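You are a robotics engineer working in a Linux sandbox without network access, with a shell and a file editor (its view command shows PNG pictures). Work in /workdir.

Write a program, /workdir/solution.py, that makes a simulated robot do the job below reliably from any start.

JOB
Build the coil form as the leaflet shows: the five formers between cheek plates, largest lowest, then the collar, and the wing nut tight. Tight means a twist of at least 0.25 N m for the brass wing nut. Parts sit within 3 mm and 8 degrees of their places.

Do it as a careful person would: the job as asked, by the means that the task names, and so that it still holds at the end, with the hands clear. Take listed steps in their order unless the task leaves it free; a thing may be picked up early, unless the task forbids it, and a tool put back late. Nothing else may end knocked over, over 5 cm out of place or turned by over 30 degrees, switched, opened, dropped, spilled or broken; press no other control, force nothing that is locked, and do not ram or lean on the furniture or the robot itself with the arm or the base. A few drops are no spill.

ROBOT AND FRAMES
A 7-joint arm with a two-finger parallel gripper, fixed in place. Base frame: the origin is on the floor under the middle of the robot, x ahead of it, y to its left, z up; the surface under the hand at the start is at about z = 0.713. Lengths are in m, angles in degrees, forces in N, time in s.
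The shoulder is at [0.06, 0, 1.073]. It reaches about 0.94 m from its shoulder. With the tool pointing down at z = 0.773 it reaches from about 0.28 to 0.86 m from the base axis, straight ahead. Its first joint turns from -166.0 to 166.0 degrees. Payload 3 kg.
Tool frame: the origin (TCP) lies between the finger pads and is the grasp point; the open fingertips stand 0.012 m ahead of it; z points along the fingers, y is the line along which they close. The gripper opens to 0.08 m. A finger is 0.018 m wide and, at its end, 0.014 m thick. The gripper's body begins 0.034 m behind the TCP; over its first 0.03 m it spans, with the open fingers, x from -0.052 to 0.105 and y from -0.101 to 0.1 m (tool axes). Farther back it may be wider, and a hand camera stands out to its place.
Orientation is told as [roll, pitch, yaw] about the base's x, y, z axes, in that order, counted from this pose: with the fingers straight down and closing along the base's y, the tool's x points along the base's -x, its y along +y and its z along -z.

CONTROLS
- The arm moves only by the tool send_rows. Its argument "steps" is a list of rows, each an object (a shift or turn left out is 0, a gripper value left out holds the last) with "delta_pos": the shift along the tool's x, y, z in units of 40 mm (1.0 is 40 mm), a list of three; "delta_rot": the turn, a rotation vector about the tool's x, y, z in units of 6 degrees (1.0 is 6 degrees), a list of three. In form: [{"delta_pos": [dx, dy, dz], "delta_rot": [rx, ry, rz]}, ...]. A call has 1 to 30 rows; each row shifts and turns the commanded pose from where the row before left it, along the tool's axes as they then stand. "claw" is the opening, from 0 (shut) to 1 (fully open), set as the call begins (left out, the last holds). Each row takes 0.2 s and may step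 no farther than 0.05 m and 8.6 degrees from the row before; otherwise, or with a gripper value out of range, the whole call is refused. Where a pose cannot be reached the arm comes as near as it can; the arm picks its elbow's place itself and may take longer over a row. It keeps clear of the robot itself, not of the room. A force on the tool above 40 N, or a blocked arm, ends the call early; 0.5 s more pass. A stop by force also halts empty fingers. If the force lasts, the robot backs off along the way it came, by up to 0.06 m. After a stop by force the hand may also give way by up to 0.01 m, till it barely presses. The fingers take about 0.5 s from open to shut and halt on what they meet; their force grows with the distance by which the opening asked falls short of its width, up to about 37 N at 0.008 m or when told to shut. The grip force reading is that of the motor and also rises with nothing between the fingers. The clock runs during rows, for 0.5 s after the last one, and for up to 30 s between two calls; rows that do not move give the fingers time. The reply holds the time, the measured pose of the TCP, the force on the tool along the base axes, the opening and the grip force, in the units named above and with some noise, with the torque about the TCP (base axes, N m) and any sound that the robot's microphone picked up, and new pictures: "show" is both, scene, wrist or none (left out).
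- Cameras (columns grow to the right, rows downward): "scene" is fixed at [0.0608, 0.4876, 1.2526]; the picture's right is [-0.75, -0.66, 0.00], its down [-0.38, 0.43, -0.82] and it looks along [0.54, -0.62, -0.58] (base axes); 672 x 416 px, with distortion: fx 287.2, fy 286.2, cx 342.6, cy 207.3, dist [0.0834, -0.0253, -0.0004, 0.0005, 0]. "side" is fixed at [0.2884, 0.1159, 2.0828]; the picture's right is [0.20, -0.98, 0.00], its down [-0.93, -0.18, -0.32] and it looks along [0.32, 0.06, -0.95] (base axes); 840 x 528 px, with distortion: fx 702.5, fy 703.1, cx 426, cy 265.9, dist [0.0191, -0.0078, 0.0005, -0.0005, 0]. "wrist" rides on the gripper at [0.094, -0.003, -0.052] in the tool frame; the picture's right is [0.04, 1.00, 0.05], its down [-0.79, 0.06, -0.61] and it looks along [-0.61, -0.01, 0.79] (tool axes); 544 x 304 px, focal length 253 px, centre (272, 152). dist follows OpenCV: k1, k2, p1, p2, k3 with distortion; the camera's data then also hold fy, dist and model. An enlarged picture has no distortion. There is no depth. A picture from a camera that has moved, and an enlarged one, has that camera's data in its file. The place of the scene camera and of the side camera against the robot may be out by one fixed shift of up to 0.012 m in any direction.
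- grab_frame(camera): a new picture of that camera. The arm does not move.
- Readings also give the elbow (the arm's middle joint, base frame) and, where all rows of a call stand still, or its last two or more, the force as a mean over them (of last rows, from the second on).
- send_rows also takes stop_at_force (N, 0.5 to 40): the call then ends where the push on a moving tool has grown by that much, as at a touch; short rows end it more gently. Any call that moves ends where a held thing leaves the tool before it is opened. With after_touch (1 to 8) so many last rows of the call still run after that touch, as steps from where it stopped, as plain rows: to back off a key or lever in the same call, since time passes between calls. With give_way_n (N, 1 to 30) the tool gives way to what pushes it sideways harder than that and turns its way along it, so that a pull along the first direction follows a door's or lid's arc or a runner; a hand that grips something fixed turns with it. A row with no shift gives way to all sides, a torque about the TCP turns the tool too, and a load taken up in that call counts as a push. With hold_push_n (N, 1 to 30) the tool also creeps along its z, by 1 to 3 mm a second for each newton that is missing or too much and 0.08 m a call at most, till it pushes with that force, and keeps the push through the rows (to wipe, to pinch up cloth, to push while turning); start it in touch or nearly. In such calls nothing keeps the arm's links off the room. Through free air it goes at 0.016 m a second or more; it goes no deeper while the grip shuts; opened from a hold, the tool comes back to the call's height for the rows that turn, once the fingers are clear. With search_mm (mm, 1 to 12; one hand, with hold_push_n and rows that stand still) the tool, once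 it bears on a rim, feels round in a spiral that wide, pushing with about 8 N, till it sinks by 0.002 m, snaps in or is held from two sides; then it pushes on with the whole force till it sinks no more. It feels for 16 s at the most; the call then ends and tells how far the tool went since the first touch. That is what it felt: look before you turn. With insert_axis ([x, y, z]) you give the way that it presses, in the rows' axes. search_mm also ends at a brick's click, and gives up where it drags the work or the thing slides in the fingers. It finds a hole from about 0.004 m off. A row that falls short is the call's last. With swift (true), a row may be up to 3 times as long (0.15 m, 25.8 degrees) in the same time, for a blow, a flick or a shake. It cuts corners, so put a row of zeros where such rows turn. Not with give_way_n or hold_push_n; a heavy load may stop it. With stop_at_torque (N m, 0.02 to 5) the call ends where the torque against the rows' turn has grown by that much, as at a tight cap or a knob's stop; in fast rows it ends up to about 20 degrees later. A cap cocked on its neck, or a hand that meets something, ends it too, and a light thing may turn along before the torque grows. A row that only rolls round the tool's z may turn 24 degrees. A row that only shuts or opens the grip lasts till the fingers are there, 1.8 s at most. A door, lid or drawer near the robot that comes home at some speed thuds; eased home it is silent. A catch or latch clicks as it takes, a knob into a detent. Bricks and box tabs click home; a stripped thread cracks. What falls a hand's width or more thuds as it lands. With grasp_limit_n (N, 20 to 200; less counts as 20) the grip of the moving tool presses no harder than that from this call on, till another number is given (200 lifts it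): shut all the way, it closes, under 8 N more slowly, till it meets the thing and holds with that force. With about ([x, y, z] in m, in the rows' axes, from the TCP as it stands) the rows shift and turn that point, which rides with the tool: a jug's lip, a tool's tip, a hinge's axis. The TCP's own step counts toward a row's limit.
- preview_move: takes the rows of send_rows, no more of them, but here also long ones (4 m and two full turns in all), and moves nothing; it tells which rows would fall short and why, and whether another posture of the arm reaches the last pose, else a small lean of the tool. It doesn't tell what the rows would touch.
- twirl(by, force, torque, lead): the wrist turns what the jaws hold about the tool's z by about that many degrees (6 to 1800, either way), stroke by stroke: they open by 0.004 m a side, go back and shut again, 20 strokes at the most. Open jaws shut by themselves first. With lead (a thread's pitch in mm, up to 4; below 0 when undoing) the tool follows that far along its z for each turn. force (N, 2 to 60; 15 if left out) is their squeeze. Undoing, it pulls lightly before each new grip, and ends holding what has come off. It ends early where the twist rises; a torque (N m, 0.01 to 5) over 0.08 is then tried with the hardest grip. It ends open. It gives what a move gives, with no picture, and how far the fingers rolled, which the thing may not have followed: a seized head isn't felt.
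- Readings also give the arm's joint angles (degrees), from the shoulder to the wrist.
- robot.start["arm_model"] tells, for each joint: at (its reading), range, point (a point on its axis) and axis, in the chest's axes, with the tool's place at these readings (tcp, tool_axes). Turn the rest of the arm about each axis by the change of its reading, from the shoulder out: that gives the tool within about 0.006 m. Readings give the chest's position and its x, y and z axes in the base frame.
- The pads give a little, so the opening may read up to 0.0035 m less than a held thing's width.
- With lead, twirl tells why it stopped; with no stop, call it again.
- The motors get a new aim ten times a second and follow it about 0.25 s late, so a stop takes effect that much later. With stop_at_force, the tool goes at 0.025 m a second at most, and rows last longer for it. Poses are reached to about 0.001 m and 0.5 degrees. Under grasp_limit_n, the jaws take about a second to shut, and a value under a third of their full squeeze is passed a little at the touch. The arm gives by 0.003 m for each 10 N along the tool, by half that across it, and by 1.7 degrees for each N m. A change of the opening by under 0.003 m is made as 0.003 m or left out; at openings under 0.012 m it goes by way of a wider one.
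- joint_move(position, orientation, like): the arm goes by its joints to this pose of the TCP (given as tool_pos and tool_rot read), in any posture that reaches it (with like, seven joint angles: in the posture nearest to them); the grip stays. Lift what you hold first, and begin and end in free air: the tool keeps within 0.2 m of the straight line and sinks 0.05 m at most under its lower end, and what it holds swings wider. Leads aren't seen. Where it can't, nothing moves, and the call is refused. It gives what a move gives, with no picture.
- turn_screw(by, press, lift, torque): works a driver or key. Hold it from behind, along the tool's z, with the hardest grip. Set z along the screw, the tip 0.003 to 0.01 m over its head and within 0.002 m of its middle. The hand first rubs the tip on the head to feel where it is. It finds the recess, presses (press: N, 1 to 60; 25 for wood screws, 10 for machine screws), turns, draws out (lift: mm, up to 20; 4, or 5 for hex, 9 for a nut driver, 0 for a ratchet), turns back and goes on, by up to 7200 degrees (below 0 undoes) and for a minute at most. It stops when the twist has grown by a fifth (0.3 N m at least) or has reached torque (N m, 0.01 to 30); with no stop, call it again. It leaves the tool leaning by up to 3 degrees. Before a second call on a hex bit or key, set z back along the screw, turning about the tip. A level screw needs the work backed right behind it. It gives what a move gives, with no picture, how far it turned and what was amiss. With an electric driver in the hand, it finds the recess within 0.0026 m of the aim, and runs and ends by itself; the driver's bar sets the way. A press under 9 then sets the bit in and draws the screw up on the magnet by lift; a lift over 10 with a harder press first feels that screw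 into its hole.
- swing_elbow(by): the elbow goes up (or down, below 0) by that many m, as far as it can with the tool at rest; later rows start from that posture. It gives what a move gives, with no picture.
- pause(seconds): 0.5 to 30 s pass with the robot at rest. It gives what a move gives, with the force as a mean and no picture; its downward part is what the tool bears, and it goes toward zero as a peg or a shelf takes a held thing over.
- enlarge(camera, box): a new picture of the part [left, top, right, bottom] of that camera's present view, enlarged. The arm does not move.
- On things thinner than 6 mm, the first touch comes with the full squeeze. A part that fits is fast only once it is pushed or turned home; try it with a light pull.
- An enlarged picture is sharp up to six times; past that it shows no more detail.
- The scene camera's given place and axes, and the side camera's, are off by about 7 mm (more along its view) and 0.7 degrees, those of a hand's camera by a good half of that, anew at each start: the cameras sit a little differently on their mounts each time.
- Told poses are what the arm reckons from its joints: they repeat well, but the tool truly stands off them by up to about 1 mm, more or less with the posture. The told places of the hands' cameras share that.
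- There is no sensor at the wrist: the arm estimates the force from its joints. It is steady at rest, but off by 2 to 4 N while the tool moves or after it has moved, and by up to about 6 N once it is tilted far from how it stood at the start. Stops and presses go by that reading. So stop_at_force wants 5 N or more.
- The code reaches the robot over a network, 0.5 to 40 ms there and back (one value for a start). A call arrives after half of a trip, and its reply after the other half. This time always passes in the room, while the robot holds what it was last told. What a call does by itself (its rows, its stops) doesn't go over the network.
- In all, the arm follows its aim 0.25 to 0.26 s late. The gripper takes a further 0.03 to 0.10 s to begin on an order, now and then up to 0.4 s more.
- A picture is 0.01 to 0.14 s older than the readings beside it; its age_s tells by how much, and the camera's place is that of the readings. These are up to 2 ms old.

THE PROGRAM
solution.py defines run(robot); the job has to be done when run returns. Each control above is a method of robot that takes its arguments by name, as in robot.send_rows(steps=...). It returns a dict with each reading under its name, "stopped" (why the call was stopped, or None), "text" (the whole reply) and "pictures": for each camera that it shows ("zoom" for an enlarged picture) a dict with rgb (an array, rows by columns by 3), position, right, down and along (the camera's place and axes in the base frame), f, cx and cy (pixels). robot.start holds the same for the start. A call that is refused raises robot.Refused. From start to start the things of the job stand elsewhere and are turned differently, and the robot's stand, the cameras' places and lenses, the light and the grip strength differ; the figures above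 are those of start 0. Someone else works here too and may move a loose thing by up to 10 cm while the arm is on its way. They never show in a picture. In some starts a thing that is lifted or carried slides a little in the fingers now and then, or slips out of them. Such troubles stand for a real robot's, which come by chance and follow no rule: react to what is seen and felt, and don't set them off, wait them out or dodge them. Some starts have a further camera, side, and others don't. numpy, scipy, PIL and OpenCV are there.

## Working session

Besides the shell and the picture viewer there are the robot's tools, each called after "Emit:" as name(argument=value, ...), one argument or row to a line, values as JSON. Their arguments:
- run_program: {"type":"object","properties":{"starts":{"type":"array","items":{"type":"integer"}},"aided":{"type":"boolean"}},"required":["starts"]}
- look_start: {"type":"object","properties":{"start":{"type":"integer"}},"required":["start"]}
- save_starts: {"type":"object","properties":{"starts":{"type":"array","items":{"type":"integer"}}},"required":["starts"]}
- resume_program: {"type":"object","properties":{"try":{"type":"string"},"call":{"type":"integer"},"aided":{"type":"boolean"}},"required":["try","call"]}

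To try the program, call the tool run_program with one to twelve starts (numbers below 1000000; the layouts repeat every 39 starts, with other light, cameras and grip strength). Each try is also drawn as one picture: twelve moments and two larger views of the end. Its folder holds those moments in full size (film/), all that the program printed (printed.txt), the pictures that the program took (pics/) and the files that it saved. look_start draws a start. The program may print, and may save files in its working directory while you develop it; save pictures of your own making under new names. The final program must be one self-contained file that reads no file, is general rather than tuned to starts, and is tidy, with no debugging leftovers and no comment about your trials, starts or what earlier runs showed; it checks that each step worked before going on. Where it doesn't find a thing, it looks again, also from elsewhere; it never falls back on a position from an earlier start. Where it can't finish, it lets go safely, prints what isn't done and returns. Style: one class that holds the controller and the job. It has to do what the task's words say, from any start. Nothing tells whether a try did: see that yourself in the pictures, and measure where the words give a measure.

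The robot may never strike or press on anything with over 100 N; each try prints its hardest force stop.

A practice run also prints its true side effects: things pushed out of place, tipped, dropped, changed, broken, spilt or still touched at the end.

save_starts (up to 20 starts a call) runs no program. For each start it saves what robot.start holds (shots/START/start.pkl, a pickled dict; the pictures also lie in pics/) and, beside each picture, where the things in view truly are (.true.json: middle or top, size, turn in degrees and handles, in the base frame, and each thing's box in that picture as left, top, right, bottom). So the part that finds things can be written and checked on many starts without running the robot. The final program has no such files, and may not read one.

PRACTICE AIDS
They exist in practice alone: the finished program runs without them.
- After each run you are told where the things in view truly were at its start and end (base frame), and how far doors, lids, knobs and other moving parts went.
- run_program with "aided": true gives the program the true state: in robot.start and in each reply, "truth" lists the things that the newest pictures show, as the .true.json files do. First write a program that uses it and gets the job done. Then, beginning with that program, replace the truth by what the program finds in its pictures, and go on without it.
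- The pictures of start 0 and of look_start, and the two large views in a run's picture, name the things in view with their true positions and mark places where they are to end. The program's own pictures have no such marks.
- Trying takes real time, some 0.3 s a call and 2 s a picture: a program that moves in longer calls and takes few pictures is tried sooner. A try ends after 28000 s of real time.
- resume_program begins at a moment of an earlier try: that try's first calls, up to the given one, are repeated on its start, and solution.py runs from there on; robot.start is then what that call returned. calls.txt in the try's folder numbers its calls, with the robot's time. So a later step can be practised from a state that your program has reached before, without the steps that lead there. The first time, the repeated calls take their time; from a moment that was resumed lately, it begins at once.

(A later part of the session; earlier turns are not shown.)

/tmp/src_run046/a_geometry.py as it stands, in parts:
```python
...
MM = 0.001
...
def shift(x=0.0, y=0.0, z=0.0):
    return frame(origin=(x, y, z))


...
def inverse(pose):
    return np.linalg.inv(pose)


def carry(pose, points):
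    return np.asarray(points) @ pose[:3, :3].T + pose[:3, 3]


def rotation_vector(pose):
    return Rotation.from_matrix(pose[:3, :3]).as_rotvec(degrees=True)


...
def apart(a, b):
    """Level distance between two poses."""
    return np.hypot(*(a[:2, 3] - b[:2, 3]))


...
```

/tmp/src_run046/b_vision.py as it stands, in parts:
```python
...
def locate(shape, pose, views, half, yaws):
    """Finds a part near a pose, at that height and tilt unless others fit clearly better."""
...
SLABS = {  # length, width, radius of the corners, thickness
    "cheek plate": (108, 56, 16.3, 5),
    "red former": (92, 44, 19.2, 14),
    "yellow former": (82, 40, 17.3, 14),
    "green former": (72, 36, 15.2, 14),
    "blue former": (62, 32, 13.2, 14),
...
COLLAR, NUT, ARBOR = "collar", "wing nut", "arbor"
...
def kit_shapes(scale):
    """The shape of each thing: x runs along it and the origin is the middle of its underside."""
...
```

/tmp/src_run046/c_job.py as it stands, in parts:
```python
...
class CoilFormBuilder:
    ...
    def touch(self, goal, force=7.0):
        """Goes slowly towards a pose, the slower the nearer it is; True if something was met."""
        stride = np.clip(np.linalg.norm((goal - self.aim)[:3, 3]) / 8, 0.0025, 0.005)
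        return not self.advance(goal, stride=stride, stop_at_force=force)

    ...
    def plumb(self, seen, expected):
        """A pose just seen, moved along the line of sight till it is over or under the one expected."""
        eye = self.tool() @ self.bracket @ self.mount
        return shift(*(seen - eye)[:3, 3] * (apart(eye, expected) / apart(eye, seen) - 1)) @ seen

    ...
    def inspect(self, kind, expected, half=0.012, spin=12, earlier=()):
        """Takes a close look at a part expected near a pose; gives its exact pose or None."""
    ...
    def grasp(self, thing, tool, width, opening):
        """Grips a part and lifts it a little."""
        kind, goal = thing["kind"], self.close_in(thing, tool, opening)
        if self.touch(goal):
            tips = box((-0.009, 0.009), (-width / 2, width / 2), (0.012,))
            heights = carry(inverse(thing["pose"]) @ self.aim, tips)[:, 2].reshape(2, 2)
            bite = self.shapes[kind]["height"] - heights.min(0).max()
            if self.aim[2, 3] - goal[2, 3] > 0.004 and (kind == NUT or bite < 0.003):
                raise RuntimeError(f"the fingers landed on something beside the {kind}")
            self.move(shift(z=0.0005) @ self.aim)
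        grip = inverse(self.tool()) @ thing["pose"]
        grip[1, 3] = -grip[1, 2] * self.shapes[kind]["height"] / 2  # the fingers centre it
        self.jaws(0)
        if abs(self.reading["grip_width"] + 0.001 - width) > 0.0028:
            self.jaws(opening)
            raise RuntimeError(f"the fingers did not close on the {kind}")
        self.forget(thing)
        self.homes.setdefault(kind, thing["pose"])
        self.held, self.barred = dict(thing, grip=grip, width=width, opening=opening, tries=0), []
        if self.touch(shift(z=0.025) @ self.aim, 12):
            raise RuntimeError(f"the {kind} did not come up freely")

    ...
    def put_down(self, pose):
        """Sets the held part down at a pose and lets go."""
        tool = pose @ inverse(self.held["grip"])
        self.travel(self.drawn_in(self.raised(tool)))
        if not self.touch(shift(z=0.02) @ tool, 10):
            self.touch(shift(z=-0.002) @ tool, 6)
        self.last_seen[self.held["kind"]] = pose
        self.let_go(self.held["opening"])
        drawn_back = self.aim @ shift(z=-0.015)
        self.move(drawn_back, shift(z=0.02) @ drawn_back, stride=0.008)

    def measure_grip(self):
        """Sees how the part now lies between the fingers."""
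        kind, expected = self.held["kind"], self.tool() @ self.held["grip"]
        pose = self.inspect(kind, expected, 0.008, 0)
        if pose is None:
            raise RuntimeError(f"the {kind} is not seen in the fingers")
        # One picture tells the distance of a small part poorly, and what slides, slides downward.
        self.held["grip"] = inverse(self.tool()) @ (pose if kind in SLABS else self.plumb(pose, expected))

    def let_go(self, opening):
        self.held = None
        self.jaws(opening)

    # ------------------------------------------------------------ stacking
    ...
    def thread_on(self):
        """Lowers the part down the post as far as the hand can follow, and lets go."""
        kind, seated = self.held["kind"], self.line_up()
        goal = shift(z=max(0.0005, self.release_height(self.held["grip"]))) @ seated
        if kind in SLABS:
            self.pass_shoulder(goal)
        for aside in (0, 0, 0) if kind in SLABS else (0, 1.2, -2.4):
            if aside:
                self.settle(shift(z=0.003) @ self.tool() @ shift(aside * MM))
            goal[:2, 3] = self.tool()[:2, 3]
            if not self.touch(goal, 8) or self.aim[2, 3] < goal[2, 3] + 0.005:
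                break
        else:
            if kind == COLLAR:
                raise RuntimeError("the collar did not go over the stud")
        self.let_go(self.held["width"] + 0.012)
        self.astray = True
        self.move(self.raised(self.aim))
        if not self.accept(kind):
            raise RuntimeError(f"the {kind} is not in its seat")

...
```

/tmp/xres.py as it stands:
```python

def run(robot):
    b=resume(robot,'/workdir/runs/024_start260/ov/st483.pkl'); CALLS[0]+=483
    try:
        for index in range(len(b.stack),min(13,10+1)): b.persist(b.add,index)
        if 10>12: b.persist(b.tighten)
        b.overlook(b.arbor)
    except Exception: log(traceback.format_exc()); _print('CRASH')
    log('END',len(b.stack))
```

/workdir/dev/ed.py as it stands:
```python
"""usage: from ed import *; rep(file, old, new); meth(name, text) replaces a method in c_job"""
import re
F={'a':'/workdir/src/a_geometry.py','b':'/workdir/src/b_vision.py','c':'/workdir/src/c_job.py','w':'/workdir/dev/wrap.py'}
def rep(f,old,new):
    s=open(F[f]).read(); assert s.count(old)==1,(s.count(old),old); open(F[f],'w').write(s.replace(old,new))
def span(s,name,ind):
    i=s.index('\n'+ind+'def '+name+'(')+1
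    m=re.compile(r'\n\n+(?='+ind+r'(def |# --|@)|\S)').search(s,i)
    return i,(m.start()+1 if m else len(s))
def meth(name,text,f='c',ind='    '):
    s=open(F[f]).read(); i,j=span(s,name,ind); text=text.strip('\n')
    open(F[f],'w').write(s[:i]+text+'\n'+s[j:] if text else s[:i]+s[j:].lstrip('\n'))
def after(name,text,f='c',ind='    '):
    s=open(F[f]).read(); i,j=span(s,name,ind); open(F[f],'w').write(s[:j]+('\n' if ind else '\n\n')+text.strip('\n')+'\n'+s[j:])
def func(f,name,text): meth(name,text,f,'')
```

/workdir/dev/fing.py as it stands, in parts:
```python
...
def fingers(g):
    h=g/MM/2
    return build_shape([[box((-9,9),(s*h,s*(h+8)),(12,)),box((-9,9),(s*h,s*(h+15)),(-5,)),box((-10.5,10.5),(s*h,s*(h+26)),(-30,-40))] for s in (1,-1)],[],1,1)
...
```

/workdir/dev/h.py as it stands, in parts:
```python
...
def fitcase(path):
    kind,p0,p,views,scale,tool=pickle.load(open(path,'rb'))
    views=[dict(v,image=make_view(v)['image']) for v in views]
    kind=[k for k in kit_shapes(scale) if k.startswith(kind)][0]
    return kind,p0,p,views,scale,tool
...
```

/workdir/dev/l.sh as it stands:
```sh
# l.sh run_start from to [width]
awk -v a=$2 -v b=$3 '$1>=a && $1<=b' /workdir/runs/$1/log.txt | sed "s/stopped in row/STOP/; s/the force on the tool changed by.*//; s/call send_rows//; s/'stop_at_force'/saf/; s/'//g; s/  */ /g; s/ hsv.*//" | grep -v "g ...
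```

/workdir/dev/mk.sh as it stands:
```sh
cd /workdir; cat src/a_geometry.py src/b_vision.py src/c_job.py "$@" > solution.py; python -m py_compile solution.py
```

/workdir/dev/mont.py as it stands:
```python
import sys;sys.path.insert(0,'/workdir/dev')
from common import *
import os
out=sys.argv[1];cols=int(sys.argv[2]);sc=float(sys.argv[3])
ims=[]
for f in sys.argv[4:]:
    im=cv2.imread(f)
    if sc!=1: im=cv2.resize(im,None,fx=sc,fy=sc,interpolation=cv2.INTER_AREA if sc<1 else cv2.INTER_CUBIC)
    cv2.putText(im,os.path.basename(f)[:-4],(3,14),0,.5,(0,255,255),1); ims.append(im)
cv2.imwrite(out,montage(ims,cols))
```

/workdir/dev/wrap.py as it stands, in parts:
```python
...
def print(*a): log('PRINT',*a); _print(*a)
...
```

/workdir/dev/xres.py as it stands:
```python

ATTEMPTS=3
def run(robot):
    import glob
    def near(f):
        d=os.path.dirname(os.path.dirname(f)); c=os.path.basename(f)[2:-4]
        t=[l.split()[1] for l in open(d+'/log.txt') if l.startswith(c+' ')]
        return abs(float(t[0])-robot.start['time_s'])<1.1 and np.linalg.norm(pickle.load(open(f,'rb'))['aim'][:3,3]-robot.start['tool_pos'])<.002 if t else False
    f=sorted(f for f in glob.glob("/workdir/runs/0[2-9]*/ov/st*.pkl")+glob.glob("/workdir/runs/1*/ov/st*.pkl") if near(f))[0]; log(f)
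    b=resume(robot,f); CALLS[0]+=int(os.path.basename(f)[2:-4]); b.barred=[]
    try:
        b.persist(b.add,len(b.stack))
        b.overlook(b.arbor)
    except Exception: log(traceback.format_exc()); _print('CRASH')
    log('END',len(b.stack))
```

```bash
cd /workdir && for s in 323 346; do echo == $s; grep -v -E " sift | nutc |TRUTH|survey" runs/046_start$s/log.txt | grep -B3 -E "not seen in the f|did not go over" | grep -E "measure_grip" | sed "s/  */ /g" | cut -c1-150; done; ls runs/046_start323/ov/*measure_grip* | tail -12 | xargs -n1 basename | tr '\n' ' '; ls runs/046_start346/ov/*measure_grip_wing* | xargs -n1 basename | tr '\n' ' '; grep WOUND runs/046_start337/log.txt | cut -c1-140
```

```text
== 323
443 593 fit 92 measure_grip white 0.93 d [ 0.4 -0.3 -1.8] [-1.8 -2.8 0.1] share 1.00
444 593 fit 93 measure_grip white 0.94 d [0. 0. 0.] [-0. -0. 0.1] share 1.00
445 593 fit 94 measure_grip white 0.94 d [-0. 0. 0.] [-0. 0. -0.] share 1.00
490 658 fit 103 measure_grip cheek 0.56 d [ 0.1 -0.5 -1.3] [-3.8 -0.6 1.4] share 1.00
500 664 fit 105 measure_grip cheek 0.55 d [ 0.3 -0.8 -0.7] [-4.1 0.5 1.7] share 1.00
510 671 fit 107 measure_grip cheek 0.52 d [ 0.5 -0.7 -0.8] [-4. 0.2 1.6] share 1.00
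== 346
942 1218 fit 191 measure_grip wing 0.41 d [-1. -3.1 -0. ] [-0. 0. -0.3] 
952 1225 fit 193 measure_grip wing 0.53 d [-0.3 -1.7 0.1] [ 1.2 0.4 -4.9] share 1.00
962 1231 fit 195 measure_grip wing 0.41 d [ 0.6 0.3 -1.1] [-0. 0. -0.9] 
092_measure_grip_white.jpg 093_measure_grip_white.jpg 094_measure_grip_white.jpg 096_measure_grip_white.jpg 097_measure_grip_white.jpg 103_measure_grip_cheek.jpg 105_measure_grip_cheek.jpg 107_measure_grip_cheek.jpg 113_measure_grip_cheek.jpg 114_measure_grip_cheek.jpg 124_measure_grip_collar.jpg 138_measure_grip_wing.jpg 191_measure_grip_wing.jpg 193_measure_grip_wing.jpg 195_measure_grip_wing.jpg 201_measure_grip_wing.jpg 192 245   WOUND [19.1, 52.3, -15.5, 92.2, 101.6, 21.0, 72.2] [ 0.6 93.4 12.7 71. ]
194 248   WOUND [18.3, 55.7, -14.6, 89.7, 104.6, 20.7, 69.3] [ 0.6 97.3 12.8 67. ]
195 249   WOUND [18.3, 55.7, -14.6, 89.7, 104.6, 20.7, 69.3] [ 0.6 97.3 12.8 67. ]
196 251   WOUND [17.8, 58.1, -14.0, 87.9, 106.4, 20.7, 67.5] [ 0.6 99.2 12.9 65. ]
198 255   WOUND [18.1, 54.7, -14.2, 90.4, 103.7, 20.5, 69.8] [ 0.6 97.3 12.7 67. ]
```

```bash
cd /workdir && python dev/mont.py dev/a.png 2 1.0 runs/046_start323/ov/103_measure_grip_cheek.jpg runs/046_start323/ov/093_measure_grip_white.jpg runs/046_start346/ov/191_measure_grip_wing.jpg runs/046_start346/ov/193_measure_grip_wing.jpg; python -c "
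import cv2; print(cv2.imread('/workdir/dev/a.png').shape)"
```

```text
(608, 1088, 3)
```

View /workdir/dev/a.png

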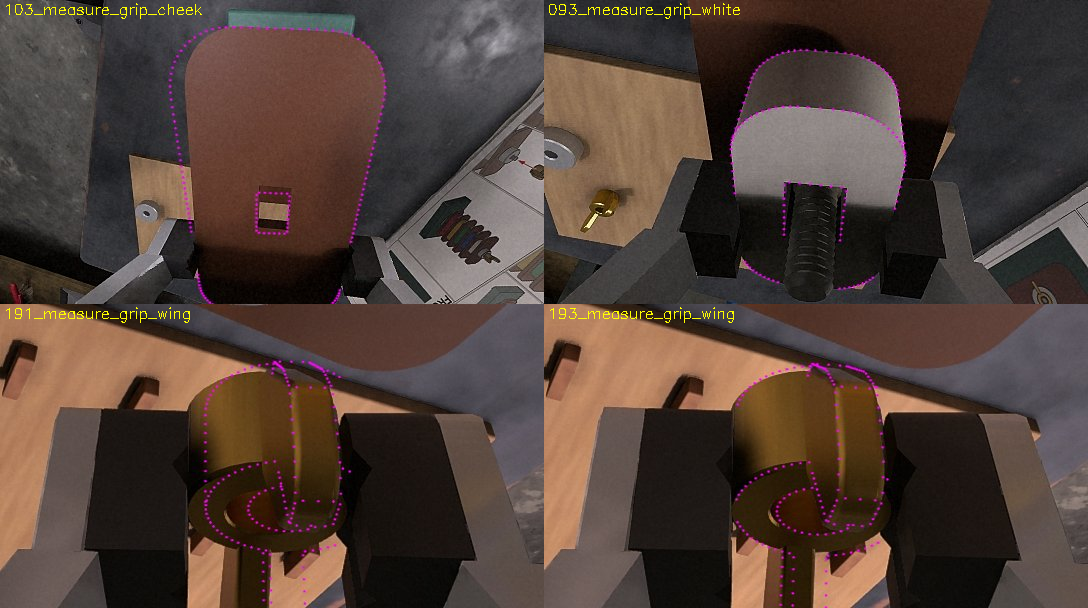

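```bash
cd /workdir && cat > /tmp/t.py <<'X'
import sys; sys.path.insert(0,'/workdir/dev')
from h import *
for f in ['046_start346/ov/191','046_start346/ov/193','046_start346/ov/195','046_start323/ov/103','046_start323/ov/107']:
    kind,p0,p,views,scale,tool=fitcase('/workdir/runs/'+f+'.pkl'); sh=kit_shapes(scale)[kind]
    print(f)
    for dz in (0,-3,-6):
      for spin in (0,9):
        s,q=locate(sh,shift(z=dz*MM)@p0,views,.008,range(-spin,spin+1,3))
        print('  ',dz,spin,'%.2f'%s,carry(inverse(p0),q[:3,3])*1e3,rotation_vector(inverse(p0)@q))
X
python /tmp/t.py
```

```text
046_start346/ov/191
   0 0 0.41 [ 2.4 -2.1  0. ] [-0.  -0.  -0.3]
   0 9 0.71 [-0.1  0.3 -1.2] [-0.  -0.  -7.7]
   -3 0 0.43 [-3.2  0.6 -3. ] [-0.  -0.  -1.2]
   -3 9 0.68 [-3.5  0.  -3. ] [-0.  -0.  -8.6]
   -6 0 0.42 [-1.9  0.6 -2. ] [-0.  -0.  -1.1]
   -6 9 0.70 [-0.4  0.2 -1.3] [-0.  -0.  -7.8]
046_start346/ov/193
   0 0 0.53 [ 1.5 -0.9  0.1] [ 0.1  1.3 -4.9]
   0 9 0.70 [-1.  -0.3 -1.5] [-0.  0. -8.]
   -3 0 0.44 [-3.4  0.1 -3. ] [-0.   0.  -1.2]
   -3 9 0.70 [-1.1 -0.3 -1.5] [-0.  0. -8.]
   -6 0 0.42 [-2.3  0.1 -2.2] [-0.   0.  -1.1]
   -6 9 0.71 [-1.1 -0.3 -1.5] [-0.  0. -8.]
046_start346/ov/195
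   0 0 0.41 [-0.   0.6 -1.1] [-0.  -0.  -0.9]
   0 9 0.70 [-0.2  0.1 -1.3] [-0.  -0.  -7.9]
   -3 0 0.43 [-3.   0.5 -3. ] [-0.   0.  -1.3]
   -3 9 0.67 [-3.4 -0.2 -3. ] [-0.   0.  -8.9]
   -6 0 0.41 [-1.4  0.5 -1.8] [-0.   0.  -1.1]
   -6 9 0.70 [-0.3  0.1 -1.3] [-0.  -0.  -7.9]
046_start323/ov/103
   0 0 0.56 [-0.3  0.5 -1.3] [3.1 2.4 1.4]
   0 9 0.92 [-0.  -0.1 -3.7] [ 0.4  6.1 -0.1]
   -3 0 0.92 [-0.  -0.1 -3.7] [ 0.4  6.1 -0.1]
   -3 9 0.92 [-0.  -0.1 -3.7] [ 0.4  6.1 -0.1]
   -6 0 0.92 [-0.  -0.1 -3.7] [ 0.4  6.1 -0.1]
   -6 9 0.92 [-0.  -0.1 -3.7] [ 0.4  6.1 -0.1]
046_start323/ov/107
   0 0 0.52 [-0.8  0.4 -0.8] [3.6 1.8 1.6]
   0 9 0.52 [-0.8  0.4 -0.8] [3.7 1.7 1.7]
   -3 0 0.92 [-0.4 -0.2 -3.4] [ 0.4  6.  -0.1]
   -3 9 0.92 [-0.4 -0.2 -3.4] [ 0.4  6.  -0.1]
   -6 0 0.92 [-0.4 -0.2 -3.4] [ 0.4  6.1 -0.1]
   -6 9 0.92 [-0.4 -0.2 -3.4] [ 0.4  6.1 -0.1]
```

```bash
cd /workdir && cat > /tmp/t.py <<'X'
import sys; sys.path.insert(0,'/workdir/dev')
from h import *
fs=[f.split('_measure')[0]+'.pkl' for f in sorted(glob.glob('/workdir/runs/0[2-4]*/ov/*measure_grip_wing.jpg'))]
n=0
for f in fs:
    try: kind,p0,p,views,scale,tool=fitcase(f)
    except Exception as e: continue
    sh=kit_shapes(scale)[kind]; r=[]; eye=views[0]['camera']
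    for spin in (0,18):
        s,q=locate(sh,p0,views,.008,range(-spin,spin+1,3)); q=shift(*(q-eye)[:3,3]*(apart(eye,p0)/apart(eye,q)-1))@q
        r.append((s,carry(inverse(p0),q[:3,3])*1e3,rotation_vector(inverse(p0)@q)))
    n+=1
    if abs(r[0][0]-r[1][0])>.02 or abs(r[0][1]-r[1][1]).max()>.3 or r[1][0]<.62: print(f[14:-4],*['%.2f %s %s |'%x for x in r])
print(n)
X
python /tmp/t.py
```

```text
024_start266/ov/125 0.70 [ 0.   0.6 -0.3] [ 0.  -0.   3.8] | 0.72 [ 0.   0.2 -0.4] [ 0.  -0.   5.3] |
046_start346/ov/191 0.41 [ 0.2 -2.4 -1.6] [-0.  -0.  -0.3] | 0.71 [-0.   0.3 -1.1] [-0.  -0.  -7.7] |
046_start346/ov/193 0.53 [ 0.1 -1.1 -0.9] [ 0.1  1.3 -4.9] | 0.70 [ 0.  -0.3 -0.8] [-0.  0. -8.] |
046_start346/ov/195 0.41 [-0.1  0.6 -1.1] [-0.  -0.  -0.9] | 0.70 [-0.   0.1 -1.1] [-0.  -0.  -7.9] |
49
```

```bash
cd /workdir/dev && cat > /tmp/e6.py <<'X'
import sys; sys.path.insert(0,'/workdir/dev')
from ed import *
meth('measure_grip','''
    def measure_grip(self):
        """Sees how the part now lies between the fingers."""
        kind, expected = self.held["kind"], self.tool() @ self.held["grip"]
        for sunk in (0, 0.003, 0.006):
            pose = self.inspect(kind, shift(z=-sunk) @ expected, 0.008, 18 if kind == NUT else 0)
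            if pose is not None:
                break
        else:
            raise RuntimeError(f"the {kind} is not seen in the fingers")
        # One picture tells the distance of a small part poorly, and what slides, slides downward.
        self.held["grip"] = inverse(self.tool()) @ (pose if kind in SLABS else self.plumb(pose, expected))
''')
rep('c','/ 8, 0.0025, 0.005)','/ 8, 0.001, 0.005)')
after('touch','''
    def land(self, goal, force=7.0):
        """Comes down to a pose, creeping over the last bit; True if something was met."""
        over = shift(z=0.005) @ goal
        return (self.aim[2, 3] > over[2, 3] + 0.005 and self.touch(over, force)) or self.touch(goal, force)
''')
rep('c','''        if self.touch(goal):
            tips =''','''        if self.land(goal):
            tips =''')
rep('c','self.touch(shift(z=-0.002) @ tool, 6)','self.land(shift(z=-0.002) @ tool, 6)')
rep('c','if not self.touch(goal, 8) or self.aim','if not self.land(goal, 8) or self.aim')
X
python /tmp/e6.py && cd .. && sh dev/mk.sh dev/wrap.py && sh dev/l.sh 046_start321 430 447 180 | grep -v sift; sh dev/l.sh 046_start321 526 660 150 | grep -E "PRINT|drag|grasp"
```

```text
430 565 survey [199.1 812.1] missing {}
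431 565 fit 89 confirm cheek 0.95 d [ 0.3 1.8 -0. ] [-0. 0. -0.2] share 1.00
433 567 fit 90 confirm cheek 0.94 d [-0.3 0.4 -0. ] [-0. 0. 0.] share 1.00
433 567 topple inf [199.1 814.4 737.3] y6.4 t0.1 False
433 567 drag 1.33 [199.1 814.4 737.3] y6.4 t0.1 to [199.1 814.4 737.3] y36.4 t0.1 tool [ 2.6 3.5 19.2] y-126.4 t159.9 0.06754776820228375 0.7s
436 580 {saf: 12} [201.1 817.5 800.6] F [-0.8, 0.4, -0.4] Tz -0.06 w 0.0672 q7 -142.5 
437 580 fit 91 confirm cheek 0.92 d [ 0.6 0.6 -1.2] [ 0.1 -0.1 -0. ] share 1.00
438 582 {saf: 12} [200.9 818. 772.8] F [-2.2, -2.7, -0.8] Tz -0.07 w 0.0672 q7 -142.4 
442 588 {saf: 7.0} [201.5 819.2 755.3] F [-0.8, -1.1, -0.7] Tz -0.04 w 0.0674 q7 -142.5 STOP 9: 
443 590 {saf: 25} [201.4 818.7 755.3] F [0.5, 0.1, 0.7] Tz -0.13 w 0.0672 q7 -164.6 STOP 11: the force on the tool passed its limit at 40 N (the readings are from after the stop); 
526 710 PRINT Trying again: the fingers landed on something beside the wing nut.
533 718 drag 4.77 [478.8 234.4 734.9] y77.8 t89.3 to [485.6 258.4 734.9] y77.8 t89.3 tool [-1.8 23.2 11.9] y-106.0 t88.9 0.004 15.5s
563 774 drag 7.57 [478.8 240.1 736. ] y-94.8 t90.0 to [500.4 252.5 736. ] y-94.8 t90.0 tool [-12.6 19.8 11.2] y-72.9 t89.0 0.004 17.7s
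593 832 drag 6.08 [478.1 240.9 735.7] y-97.7 t90.5 to [453.9 247.4 735.7] y-27.7 t90.5 tool [-6.9 22.2 6.9] y-79.2 t105.8 0.004 2.4s
623 872 drag 4.56 [474.3 241.4 736. ] y98.0 t90.0 to [495.9 254. 736. ] y98.0 t90.0 tool [ 0.6 23.5 9.8] y73.0 t91.7 0.004 4.0s
649 913 grasp wing nut [477.4 243.5 736.2] y-85.5 t90.8 tool [-0.6 3. 14.1] y101.7 t101.2 open 13.0 fall 0 [ 422.2 51.5 14.2 -117. ]
```

```bash
cd /workdir && for s in 316 321 324 344; do grep -m1 "ADD 12" runs/046_start$s/log.txt; done; sed -i 's/^ATTEMPTS=3/ATTEMPTS=5/' dev/xres.py; sh dev/mk.sh dev/wrap.py dev/xres.py
```

```text
548 758 ADD 12 wing nut real 877 cpu 57
512 686 ADD 12 wing nut real 782 cpu 49
514 689 ADD 12 wing nut real 812 cpu 49
573 740 ADD 12 wing nut real 865 cpu 53
```

Emit:
resume_program(
  try="046_start321",
  call=512,
  aided=true,
)

```text
start 321: the program ran to its end; ended at 1006 s after 199 calls; force stops 1, the hardest at 40 N; side effects: none; picture: runs/047_start321/film.png
truly, at the start (base frame, m): former arbor middle [0.35, 0.504, 0.791], turned -75.0 degrees; brown cheek plate middle [0.074, 0.747, 0.738], turned -67.0 degrees; red coil former middle [0.541, 0.326, 0.735], turned -22.0 degrees; brown cheek plate middle [0.124, 0.672, 0.738], turned 134.0 degrees; yellow coil former middle [0.656, 0.305, 0.735], turned -144.0 degrees; brown cheek plate middle [0.168, 0.598, 0.738], turned -30.0 degrees; green coil former middle [0.542, 0.419, 0.735], turned -75.0 degrees; brown cheek plate middle [0.2, 0.814, 0.738], turned -83.0 degrees; blue coil former middle [0.59, 0.251, 0.735], turned -148.0 degrees; brown cheek plate middle [0.245, 0.741, 0.738], turned -72.0 degrees; white coil former middle [0.478, 0.349, 0.735], turned 35.0 degrees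; brown cheek plate middle [0.29, 0.672, 0.738], turned 97.0 degrees; clamp collar middle [0.464, 0.258, 0.733], turned 137.0 degrees; brass wing nut middle [0.478, 0.224, 0.737], turned -8.0 degrees; cheek board middle [0.18, 0.706, 0.728], turned -59.0 degrees
truly, at the end (base frame, m): former arbor middle [0.367, 0.504, 0.791], turned -76.0 degrees; brown cheek plate middle [0.367, 0.503, 0.751], turned 104.0 degrees; red coil former middle [0.366, 0.504, 0.76], turned -76.0 degrees; brown cheek plate middle [0.366, 0.504, 0.769], turned -76.0 degrees; yellow coil former middle [0.367, 0.504, 0.778], turned -76.0 degrees; brown cheek plate middle [0.367, 0.504, 0.787], turned -76.0 degrees; green coil former middle [0.367, 0.503, 0.796], turned -76.0 degrees; brown cheek plate middle [0.371, 0.504, 0.846], turned 107.0 degrees; blue coil former middle [0.367, 0.503, 0.815], turned -75.0 degrees; brown cheek plate middle [0.367, 0.503, 0.824], turned 104.0 degrees; white coil former middle [0.367, 0.503, 0.833], turned 104.0 degrees; brown cheek plate middle [0.367, 0.504, 0.806], turned -76.0 degrees; clamp collar middle [0.357, 0.505, 0.864], turned 122.0 degrees; brass wing nut middle [0.333, 0.643, 0.728], turned -158.0 degrees; coil form leaflet middle [0.675, 0.685, 0.843], turned -51.0 degrees; cheek board middle [0.179, 0.708, 0.728], turned -59.0 degrees
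Trying again: the fingers landed on something beside the wing nut.
Trying again: the wing nut slipped out of the fingers.
Trying again: the fingers landed on something beside the wing nut.
Trying again: the arm fell short of its aim.
CRASH
```

Emit:
resume_program(
  try="046_start316",
  call=548,
  aided=true,
)

```text
start 316: the program ran to its end; ended at 947 s after 108 calls; force stops 1, the hardest at 40 N; side effects: none; picture: runs/048_start316/film.png
truly, at the start (base frame, m): former arbor middle [0.524, 0.469, 0.777], turned -129.0 degrees; brown cheek plate middle [0.188, 0.669, 0.721], turned 139.0 degrees; red coil former middle [0.664, 0.32, 0.717], turned 157.0 degrees; brown cheek plate middle [0.252, 0.618, 0.721], turned 158.0 degrees; yellow coil former middle [0.753, 0.333, 0.717], turned 108.0 degrees; brown cheek plate middle [0.324, 0.566, 0.721], turned -43.0 degrees; green coil former middle [0.686, 0.416, 0.717], turned 88.0 degrees; brown cheek plate middle [0.268, 0.77, 0.721], turned 159.0 degrees; blue coil former middle [0.662, 0.229, 0.717], turned 108.0 degrees; brown cheek plate middle [0.338, 0.727, 0.721], turned -15.0 degrees; white coil former middle [0.608, 0.378, 0.717], turned 122.0 degrees; brown cheek plate middle [0.404, 0.675, 0.721], turned -36.0 degrees; clamp collar middle [0.581, 0.273, 0.715], turned -134.0 degrees; brass wing nut middle [0.609, 0.2, 0.719], turned -103.0 degrees; cheek board middle [0.296, 0.672, 0.71], turned -37.0 degrees
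truly, at the end (base frame, m): former arbor middle [0.524, 0.469, 0.777], turned -130.0 degrees; brown cheek plate middle [0.524, 0.469, 0.772], turned -129.0 degrees; red coil former middle [0.524, 0.468, 0.744], turned -127.0 degrees; brown cheek plate middle [0.524, 0.469, 0.792], turned 50.0 degrees; yellow coil former middle [0.524, 0.468, 0.763], turned -130.0 degrees; brown cheek plate middle [0.524, 0.469, 0.734], turned -127.0 degrees; green coil former middle [0.524, 0.468, 0.782], turned -130.0 degrees; brown cheek plate middle [0.523, 0.468, 0.753], turned -130.0 degrees; blue coil former middle [0.524, 0.469, 0.801], turned 50.0 degrees; brown cheek plate middle [0.524, 0.469, 0.811], turned 50.0 degrees; white coil former middle [0.523, 0.469, 0.82], turned 50.0 degrees; brown cheek plate middle [0.524, 0.469, 0.83], turned 50.0 degrees; clamp collar middle [0.524, 0.468, 0.838], turned -23.0 degrees; brass wing nut middle [0.524, 0.469, 0.861], turned -29.0 degrees; former board middle [0.678, 0.319, 0.705], turned -48.0 degrees; coil form leaflet middle [0.796, 0.659, 0.832], turned -44.0 degrees
Trying again: the fingers landed on something beside the wing nut.
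```

```bash
cd /workdir && for r in 047_start321 048_start316; do sh dev/l.sh $r 500 900 150 | grep -E "PRINT|drag|grasp|saf: 7|saf: 6|claw|END|measure"; done
```

```text
518 693 grasp wing nut [477.9 234.7 736.2] y82.7 t90.0 tool [ 0.9 2.9 14.1] y73.0 t102.0 open 13.0 fall 0 [ 415.4 60.4 10.3 -109. ]
526 710 {saf: 7.0} [475.6 220.9 745.5] F [-3.4, 0.3, 3.4] Tz -0.14 w 0.0556 q7 -101.5 
527 712 {saf: 7.0} [475.7 220.9 745.3] F [-1.5, 0.6, -0.8] Tz -0.14 w 0.0558 q7 -101.8 STOP 5: 
527 712 PRINT Trying again: the fingers landed on something beside the wing nut.
534 720 drag 4.79 [477.8 234.2 735.9] y79.9 t89.6 to [484.6 258.3 735.9] y79.9 t89.6 tool [-1.7 23.2 11.7] y-104.1 t88.7 0.004 14.4s
540 751 {saf: 7.0} [469.8 223.4 759.1] F [-1.6, -1.1, 0.8] Tz -0.03 w 0.0042 q7 -170.8 STOP 8: 
560 771 grasp wing nut [481.8 241. 736.1] y-104.8 t90.5 tool [-0.3 4.1 13.9] y-86.3 t114.5 open 13.0 fall 0 [431.2 88. 19.9 41. ]
570 792 {saf: 7.0} [480. 227.1 745.3] F [-3.8, -1.0, -1.4] Tz -0.1 w 0.0556 q7 40.4 
571 794 {saf: 7.0} [480.5 227.1 742.8] F [-2.5, -0.2, -0.1] Tz -0.04 w 0.0556 q7 40.9 STOP 6: 
573 796 {claw: 0.0} [479.9 227.2 742.8] F [-0.8, 2.0, 0.8] Tz 0.0 w 0.0424 q7 40.8 
577 812 {saf: 6} [575. 339.2 746.7] F [-1.4, -2.1, 1.5] Tz 0.07 w 0.0424 q7 19.5 
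578 814 {saf: 6} [575.1 339.2 744.1] F [-0.5, -1.0, 4.4] Tz 0.16 w 0.0424 q7 19.4 
597 830 grasp wing nut [562.5 341.5 736. ] y0.2 t90.0 tool [-0.9 2.9 14.1] y107.0 t102.0 open 13.0 fall 0 [ 581.3 9. 44.7 -155. ]
603 848 {saf: 7.0} [576.7 340.9 745.1] F [-1.3, -0.7, -1.3] Tz -0.02 w 0.0556 q7 -145.7 
604 850 {saf: 7.0} [576.9 341.4 741.7] F [-2.6, -1.4, -0.5] Tz 0.0 w 0.0556 q7 -145.6 STOP 7: 
606 853 {claw: 0.0} [577. 341.4 741.7] F [-2.5, -1.6, -0.5] Tz -0.02 w 0.0408 q7 -145.6 
611 874 {saf: 6} [578.6 335.1 750.3] F [-0.5, 0.4, -1.6] Tz 0.12 w 0.0408 q7 37.0 
612 876 {saf: 6} [578.9 335.1 746.9] F [-1.4, 1.5, -2.4] Tz 0.17 w 0.0206 q7 36.8 STOP 7: 
612 876 PRINT Trying again: the wing nut slipped out of the fingers.
624 891 {claw: 1.0} [567.3 319.9 962.2] F [-3.8, 0.1, 0.3] Tz 0.06 w 0.08 q7 -3.6 heard: thud
684 931 grasp wing nut [340.3 654.9 727.5] y-80.2 t89.9 tool [-0.7 4. 15.1] y99.5 t65.1 open 13.0 fall 0 [703.7 12.3 79.5 -25. ]
692 948 {saf: 7.0} [342.7 640. 741.9] F [-2.6, 0.7, 1.1] Tz 0.18 w 0.056 q7 -22.9 STOP 10: 
692 948 PRINT Trying again: the fingers landed on something beside the wing nut.
699 956 drag 7.04 [340.4 655.2 727.5] y-80.2 t89.9 to [410. 683.1 727.5] y-60.2 t89.9 tool [-4.7 23.3 10.6] y100.2 t84.2 0.004 22.1s
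708 998 {saf: 7.0} [342.6 644.9 741.6] F [0.7, 0.3, -0.9] Tz 0.06 w 0.0044 q7 -55.4 STOP 10: 
709 1003 PRINT Trying again: the arm fell short of its aim.
711 1006 END 12
554 764 grasp wing nut [621.2 198.9 718.6] y14.4 t93.3 tool [ 0.3 2.7 14.7] y83.6 t98.7 open 13.0 fall 0 [498.9 35.5 10.2 65. ]
560 780 {saf: 7.0} [606.1 202. 728.2] F [-0.1, -0.1, -1.1] Tz 0.0 w 0.058 q7 36.1 
561 782 {saf: 7.0} [606.1 202.2 727. ] F [-0.1, -1.3, 0.7] Tz 0.09 w 0.058 q7 36.0 STOP 6: 
561 782 PRINT Trying again: the fingers landed on something beside the wing nut.
568 789 drag 5.16 [620.7 198.8 719.5] y-8.9 t90.8 to [640.1 239.4 719.5] y-8.9 t90.8 tool [ 6. 22.2 17.1] y-101.7 t77.5 0.004 11.7s
575 819 {saf: 7.0} [604.9 201.4 741.4] F [1.3, -0.2, 0.8] Tz -0.13 w 0.0045 q7 -161.7 STOP 8: 
594 839 grasp wing nut [635.8 228.9 718.1] y165.3 t90.3 tool [-0.2 2.6 14.9] y94.8 t101.7 open 13.0 fall 0 [519.3 30.8 12.5 61. ]
603 857 {saf: 7.0} [620.9 232.2 727. ] F [0.0, -0.4, -1.1] Tz 0.13 w 0.058 q7 28.3 
604 859 {saf: 7.0} [620.7 231.8 723.7] F [0.9, 0.0, -0.4] Tz 0.07 w 0.058 q7 28.3 STOP 6: the force on the tool passed its limit at 40 N (the readings
606 861 {claw: 0.0} [620.5 231.8 724.6] F [1.5, -0.6, -1.4] Tz 0.02 w 0.0445 q7 28.2 
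611 878 {saf: 6} [674.9 329.1 732. ] F [1.5, 0.8, -1.4] Tz 0.32 w 0.0445 q7 45.8 
612 880 {saf: 6} [675.4 329.1 729.7] F [1.9, 1.5, -0.5] Tz 0.37 w 0.0445 q7 45.8 STOP 6: 
631 898 grasp wing nut [677.6 324.4 709.7] y19.6 t0.0 tool [ 0. 0. 14.5] y-180.0 t180.0 open 12.0 fall 0 [ 625.9 1. 38.1 -171. ]
638 917 {saf: 7.0} [677.4 324.3 730.3] F [1.6, -0.1, 0.2] Tz 0.08 w 0.0305 q7 -161.3 
639 919 {saf: 7.0} [677.5 324.5 724.2] F [1.7, -1.3, -0.2] Tz 0.12 w 0.0305 q7 -161.2 
640 920 {claw: 0.0} [677.6 324.4 724.5] F [0.8, -0.4, 0.4] Tz 0.07 w 0.0174 q7 -161.6 
649 930 fit 16 measure_grip wing 0.73 d [-0.7 0. 0.1] [0.7 2.7 0.7] share 1.00
651 933 {saf: 6} [523.6 468.7 865.3] F [1.1, -0.3, 0.4] Tz 0.06 w 0.0174 q7 -113.8 STOP 7: 
656 947 END 13
```

```bash
cd /workdir; sh dev/l.sh 047_start321 612 626 170 | grep -v sift | head -12; sh dev/l.sh 047_start321 699 712 200; grep TRUTH runs/047_start321/log.txt | sed -E "s/^([0-9]+ [0-9]+).*\('former', ([0-9]+, [0-9]+, 79[0-9], [-0-9.]+).*/\1 \2/" | cut -c1-80
```

```text
612 876 {saf: 6} [578.9 335.1 746.9] F [-1.4, 1.5, -2.4] Tz 0.17 w 0.0206 q7 36.8 STOP 7: 
612 876 PRINT Trying again: the wing nut slipped out of the fingers.
614 878 ADD 12 wing nut real 590 cpu 33
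620 886 fit 16 check_arbor arbor 0.79 d [ 0. 0.1 -0. ] [-0. 0. 0.] 
621 886 fit 17 trace_part wing 0.00 d [0. 0. 0.] [0. 0. 0.] 
622 886 fit 18 trace_part wing 0.00 d [0. 0. 0.] [0. 0. 0.] 
623 886 fit 19 trace_part wing 0.20 d [-38.8 -25.2 0. ] [ -0. -0. -17.] 
624 891 {claw: 1.0} [567.3 319.9 962.2] F [-3.8, 0.1, 0.3] Tz 0.06 w 0.08 q7 -3.6 heard: thud
699 956 fit 36 confirm wing 0.81 d [ 0.3 0.2 -0. ] [-0. 0. 0.6] share 1.00
699 956 drag 7.04 [340.4 655.2 727.5] y-80.2 t89.9 to [410. 683.1 727.5] y-60.2 t89.9 tool [-4.7 23.3 10.6] y100.2 t84.2 0.004 22.1s
701 988 {saf: 12} [341.7 645.2 797.1] F [-1.2, -2.4, -0.8] Tz 0.33 w 0.0044 q7 -59.4 
702 988 fit 37 confirm wing 0.81 d [-0.1 -0.3 -0. ] [-0. -0. 0.3] share 1.00
703 991 {saf: 12} [340.6 644.9 769.4] F [-2.2, -0.3, -0.9] Tz 0.13 w 0.0044 q7 -57.5 
708 998 {saf: 7.0} [342.6 644.9 741.6] F [0.7, 0.3, -0.9] Tz 0.06 w 0.0044 q7 -55.4 STOP 10: 
709 1003 {saf: 25} [407.4 677.5 741.5] F [-1.7, -1.2, -1.6] Tz 0.04 w 0.0044 q7 -71.6 the forearm leant on something, up to 26 N
709 1003 PRINT Trying again: the arm fell short of its aim.
711 1006 {} [414.1 673.3 900.9] F [-1.1, 0.0, -2.7] Tz 0.0 w 0.0044 q7 -84.9 the forearm leant on something, up to 26 N
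711 1006 Traceback (most recent call last):
711 1006 END 12
528 712 350, 504, 791, -75.0
613 876 350, 504, 791, -75.0
693 948 350, 504, 791, -75.0
710 1003 367, 504, 791, -76.0
    s.robot.grab_frame(camera='scene'); log('  TRUTH',[(e['name'].split()[0],*[r
```

View /workdir/runs/047_start321/film.png

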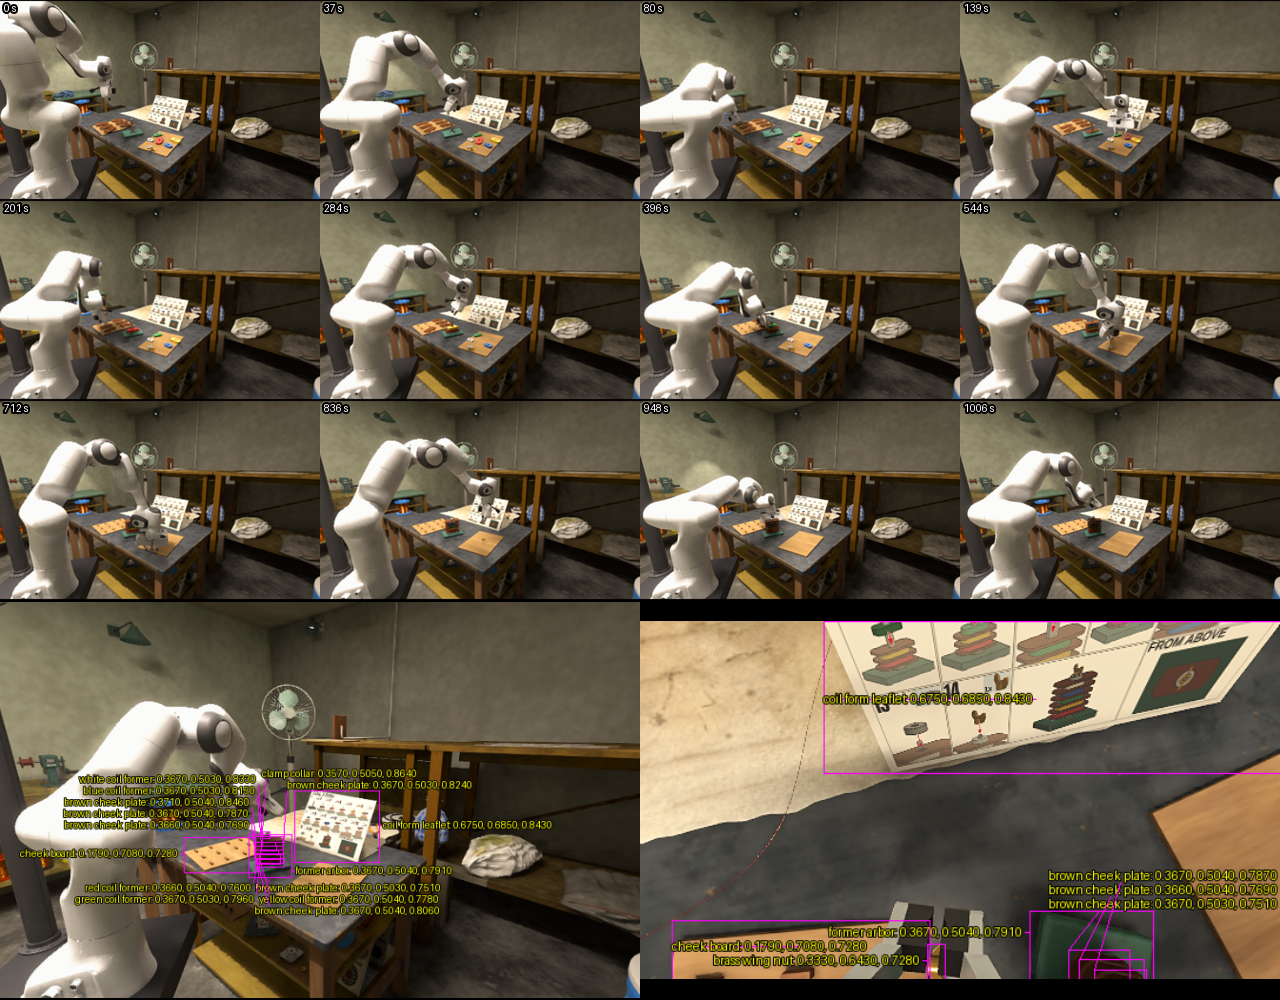

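```bash
cd /workdir && grep -l -E "leant|brushed|struck|touched some" runs/0[2-4]*/log.txt | while read f; do echo "$f $(grep -c -E 'leant|brushed|struck' $f)"; grep -m2 -E "leant|brushed|struck" $f | sed "s/call send_rows//; s/  */ /g" | cut -c1-190; done; cat runs/0[2-4]*/log.txt | grep " call " | sed -E 's/.* q7 [-0-9.]+ //; s/[0-9.]+/N/g' | cut -c1-90 | sort | uniq -c | sort -rn | head -20; grep -n "posture(" src/c_job.py dev/wrap.py | cut -c1-150
```

```text
runs/023_start220/log.txt 39
739 960 {} [852.7 297.6 753. ] F [1.6, 1.5, -0.2] Tz -0.35 w 0.0125 q7 -115.0 the forearm leant on something, up to 24 N | stopped in row 2: the arm was blocked (forearm on something outside
750 984 {} [853.9 296.7 754.2] F [-0.3, 1.5, 0.3] Tz -0.36 w 0.0124 q7 -116.2 the forearm leant on something, up to 17 N | stopped in row 2: the arm was blocked (forearm on something outside
runs/023_start221/log.txt 6
908 1245 {} [624.1 590.4 759.9] F [2.0, 0.0, 3.0] Tz -0.03 w 0.0419 q7 -110.2 the forearm leant on something, up to 19 N | stopped in row 2: the arm was blocked; the commanded pose is now th
910 1247 {} [624. 589.2 902.6] F [2.3, 1.2, 2.9] Tz -0.08 w 0.0419 q7 -115.8 the forearm leant on something, up to 4 N
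runs/047_start321/log.txt 2
709 1003 {'stop_at_force': 25} [407.4 677.5 741.5] F [-1.7, -1.2, -1.6] Tz 0.04 w 0.0044 q7 -71.6 the forearm leant on something, up to 26 N
711 1006 {} [414.1 673.3 900.9] F [-1.1, 0.0, -2.7] Tz 0.0 w 0.0044 q7 -84.9 the forearm leant on something, up to 26 N
   8173 
    430 hardest press of base, trunk or arm so far: N N
    387 stopped in row N: the force on the tool changed by as much as was asked; the commanded pos
    133 stops so far: N, the hardest at N N
    120 heard: thud
     37 stopped in row N: the torque grew by the amount asked; the commanded pose is now the measu
     31 the forearm leant on something, up to N N | hardest press of base, trunk or arm so far: N 
     31 stopped in row N: the held thing left the tool; the commanded pose is now the measured one
     17 heard: thud | stopped in row N: the held thing left the tool; the commanded pose is now th
     14 stopped in row N: the force on the tool passed its limit at N N (the readings are from aft
     14 hardest press of base, trunk or arm so far: N N | stopped in row N: the force on the tool 
      9 the forearm leant on something, up to N N
      6 hardest press of base, trunk or arm so far: N N | stopped in row N: the torque grew by the
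      3 N N Traceback (most recent call last):
      2 the wrist leant on something, up to N N | hardest press of base, trunk or arm so far: N N
      2 the forearm leant on something, up to N N | stopped in row N: the arm was blocked (forearm
      2 stops so far: N, the hardest at N N | stopped in row N: the torque grew by the amount aske
      2 stops so far: N, the hardest at N N | stopped in row N: the force on the tool changed by a
      2 heard: thud | hardest press of base, trunk or arm so far: N N
      1 the wrist leant on something, up to N N | stopped in row N: the force on the tool passed i
src/c_job.py:58:            stretch, swivel, bend, twist = posture(pose, self.shoulder)
src/c_job.py:69:        first, last = posture(start, self.shoulder), posture(goal, self.shoulder)
src/c_job.py:148:        while posture(pose, self.shoulder)[0] > stretch:
src/c_job.py:507:            twist = posture(tool, self.shoulder)[3] - (START_TWIST if kind == NUT else 0)
src/c_job.py:910:        nut = min((nut, spun(nut, 180)), key=lambda pose: abs(posture(pose @ hub, self.shoulder)[3] + 90))
src/c_job.py:930:            stroke = 65 - posture(self.aim, self.shoulder)[3]
dev/wrap.py:55:        log(' grasp',thing['kind'],P(thing['pose']),'tool',P(tool),'open %.1f'%((opening-width)*1e3),'fall %.0f'%(s.release_height(inve
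dev/wrap.py:69:        ok=super().advance(*g,**k); q=s.reading['joint angles']; p=posture(s.tool(),s.shoulder)
```

```bash
cd /workdir && grep -l "hardest press" runs/0[0-4]*/log.txt; for r in 023_start220 023_start221; do grep -m1 "CAL" runs/$r/log.txt | cut -c1-90; n=$(grep -m1 leant runs/$r/log.txt | cut -d' ' -f1); sh dev/l.sh $r $((n-14)) $n 170 | grep -E "drag|grasp|leant"; done
```

```text
runs/023_start220/log.txt
runs/023_start221/log.txt
65 45 CAL [698.7 263.4 703.7] y71.3 t0.0 s 1.0132 [-0.5 -0.5  5.8] [-0.02, 0.6, 0.18] real
735 945 drag 4.1786165577454435 [850.5 297.7 705.3] y143.2 t0.0 to [852.8 285.9 705.3] y-176.8 t0.0 tool [-1.7 -0.7 29.1] y21.8 t150.0 0.012 1.9s
739 960 {} [852.7 297.6 753. ] F [1.6, 1.5, -0.2] Tz -0.35 w 0.0125 q7 -115.0 the forearm leant on something, up to 24 N | STOP 2: the arm was blocked (forearm on somethi
64 46 CAL [487.6 455.6 704.6] y117.7 t0.0 s 1.0593 [-2.1  2.8  0.7] [0.0, 0.34, -0.24] rea
904 1232 grasp white former [626.8 587.7 706.8] y12.2 t0.0 tool [-4. 0. 16.4] y-180.0 t150.0 open 12.0 fall 0 [ 684.7 41.2 26. -111. ]
908 1245 {} [624.1 590.4 759.9] F [2.0, 0.0, 3.0] Tz -0.03 w 0.0419 q7 -110.2 the forearm leant on something, up to 19 N | STOP 2: the arm was blocked; the commanded pose
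```

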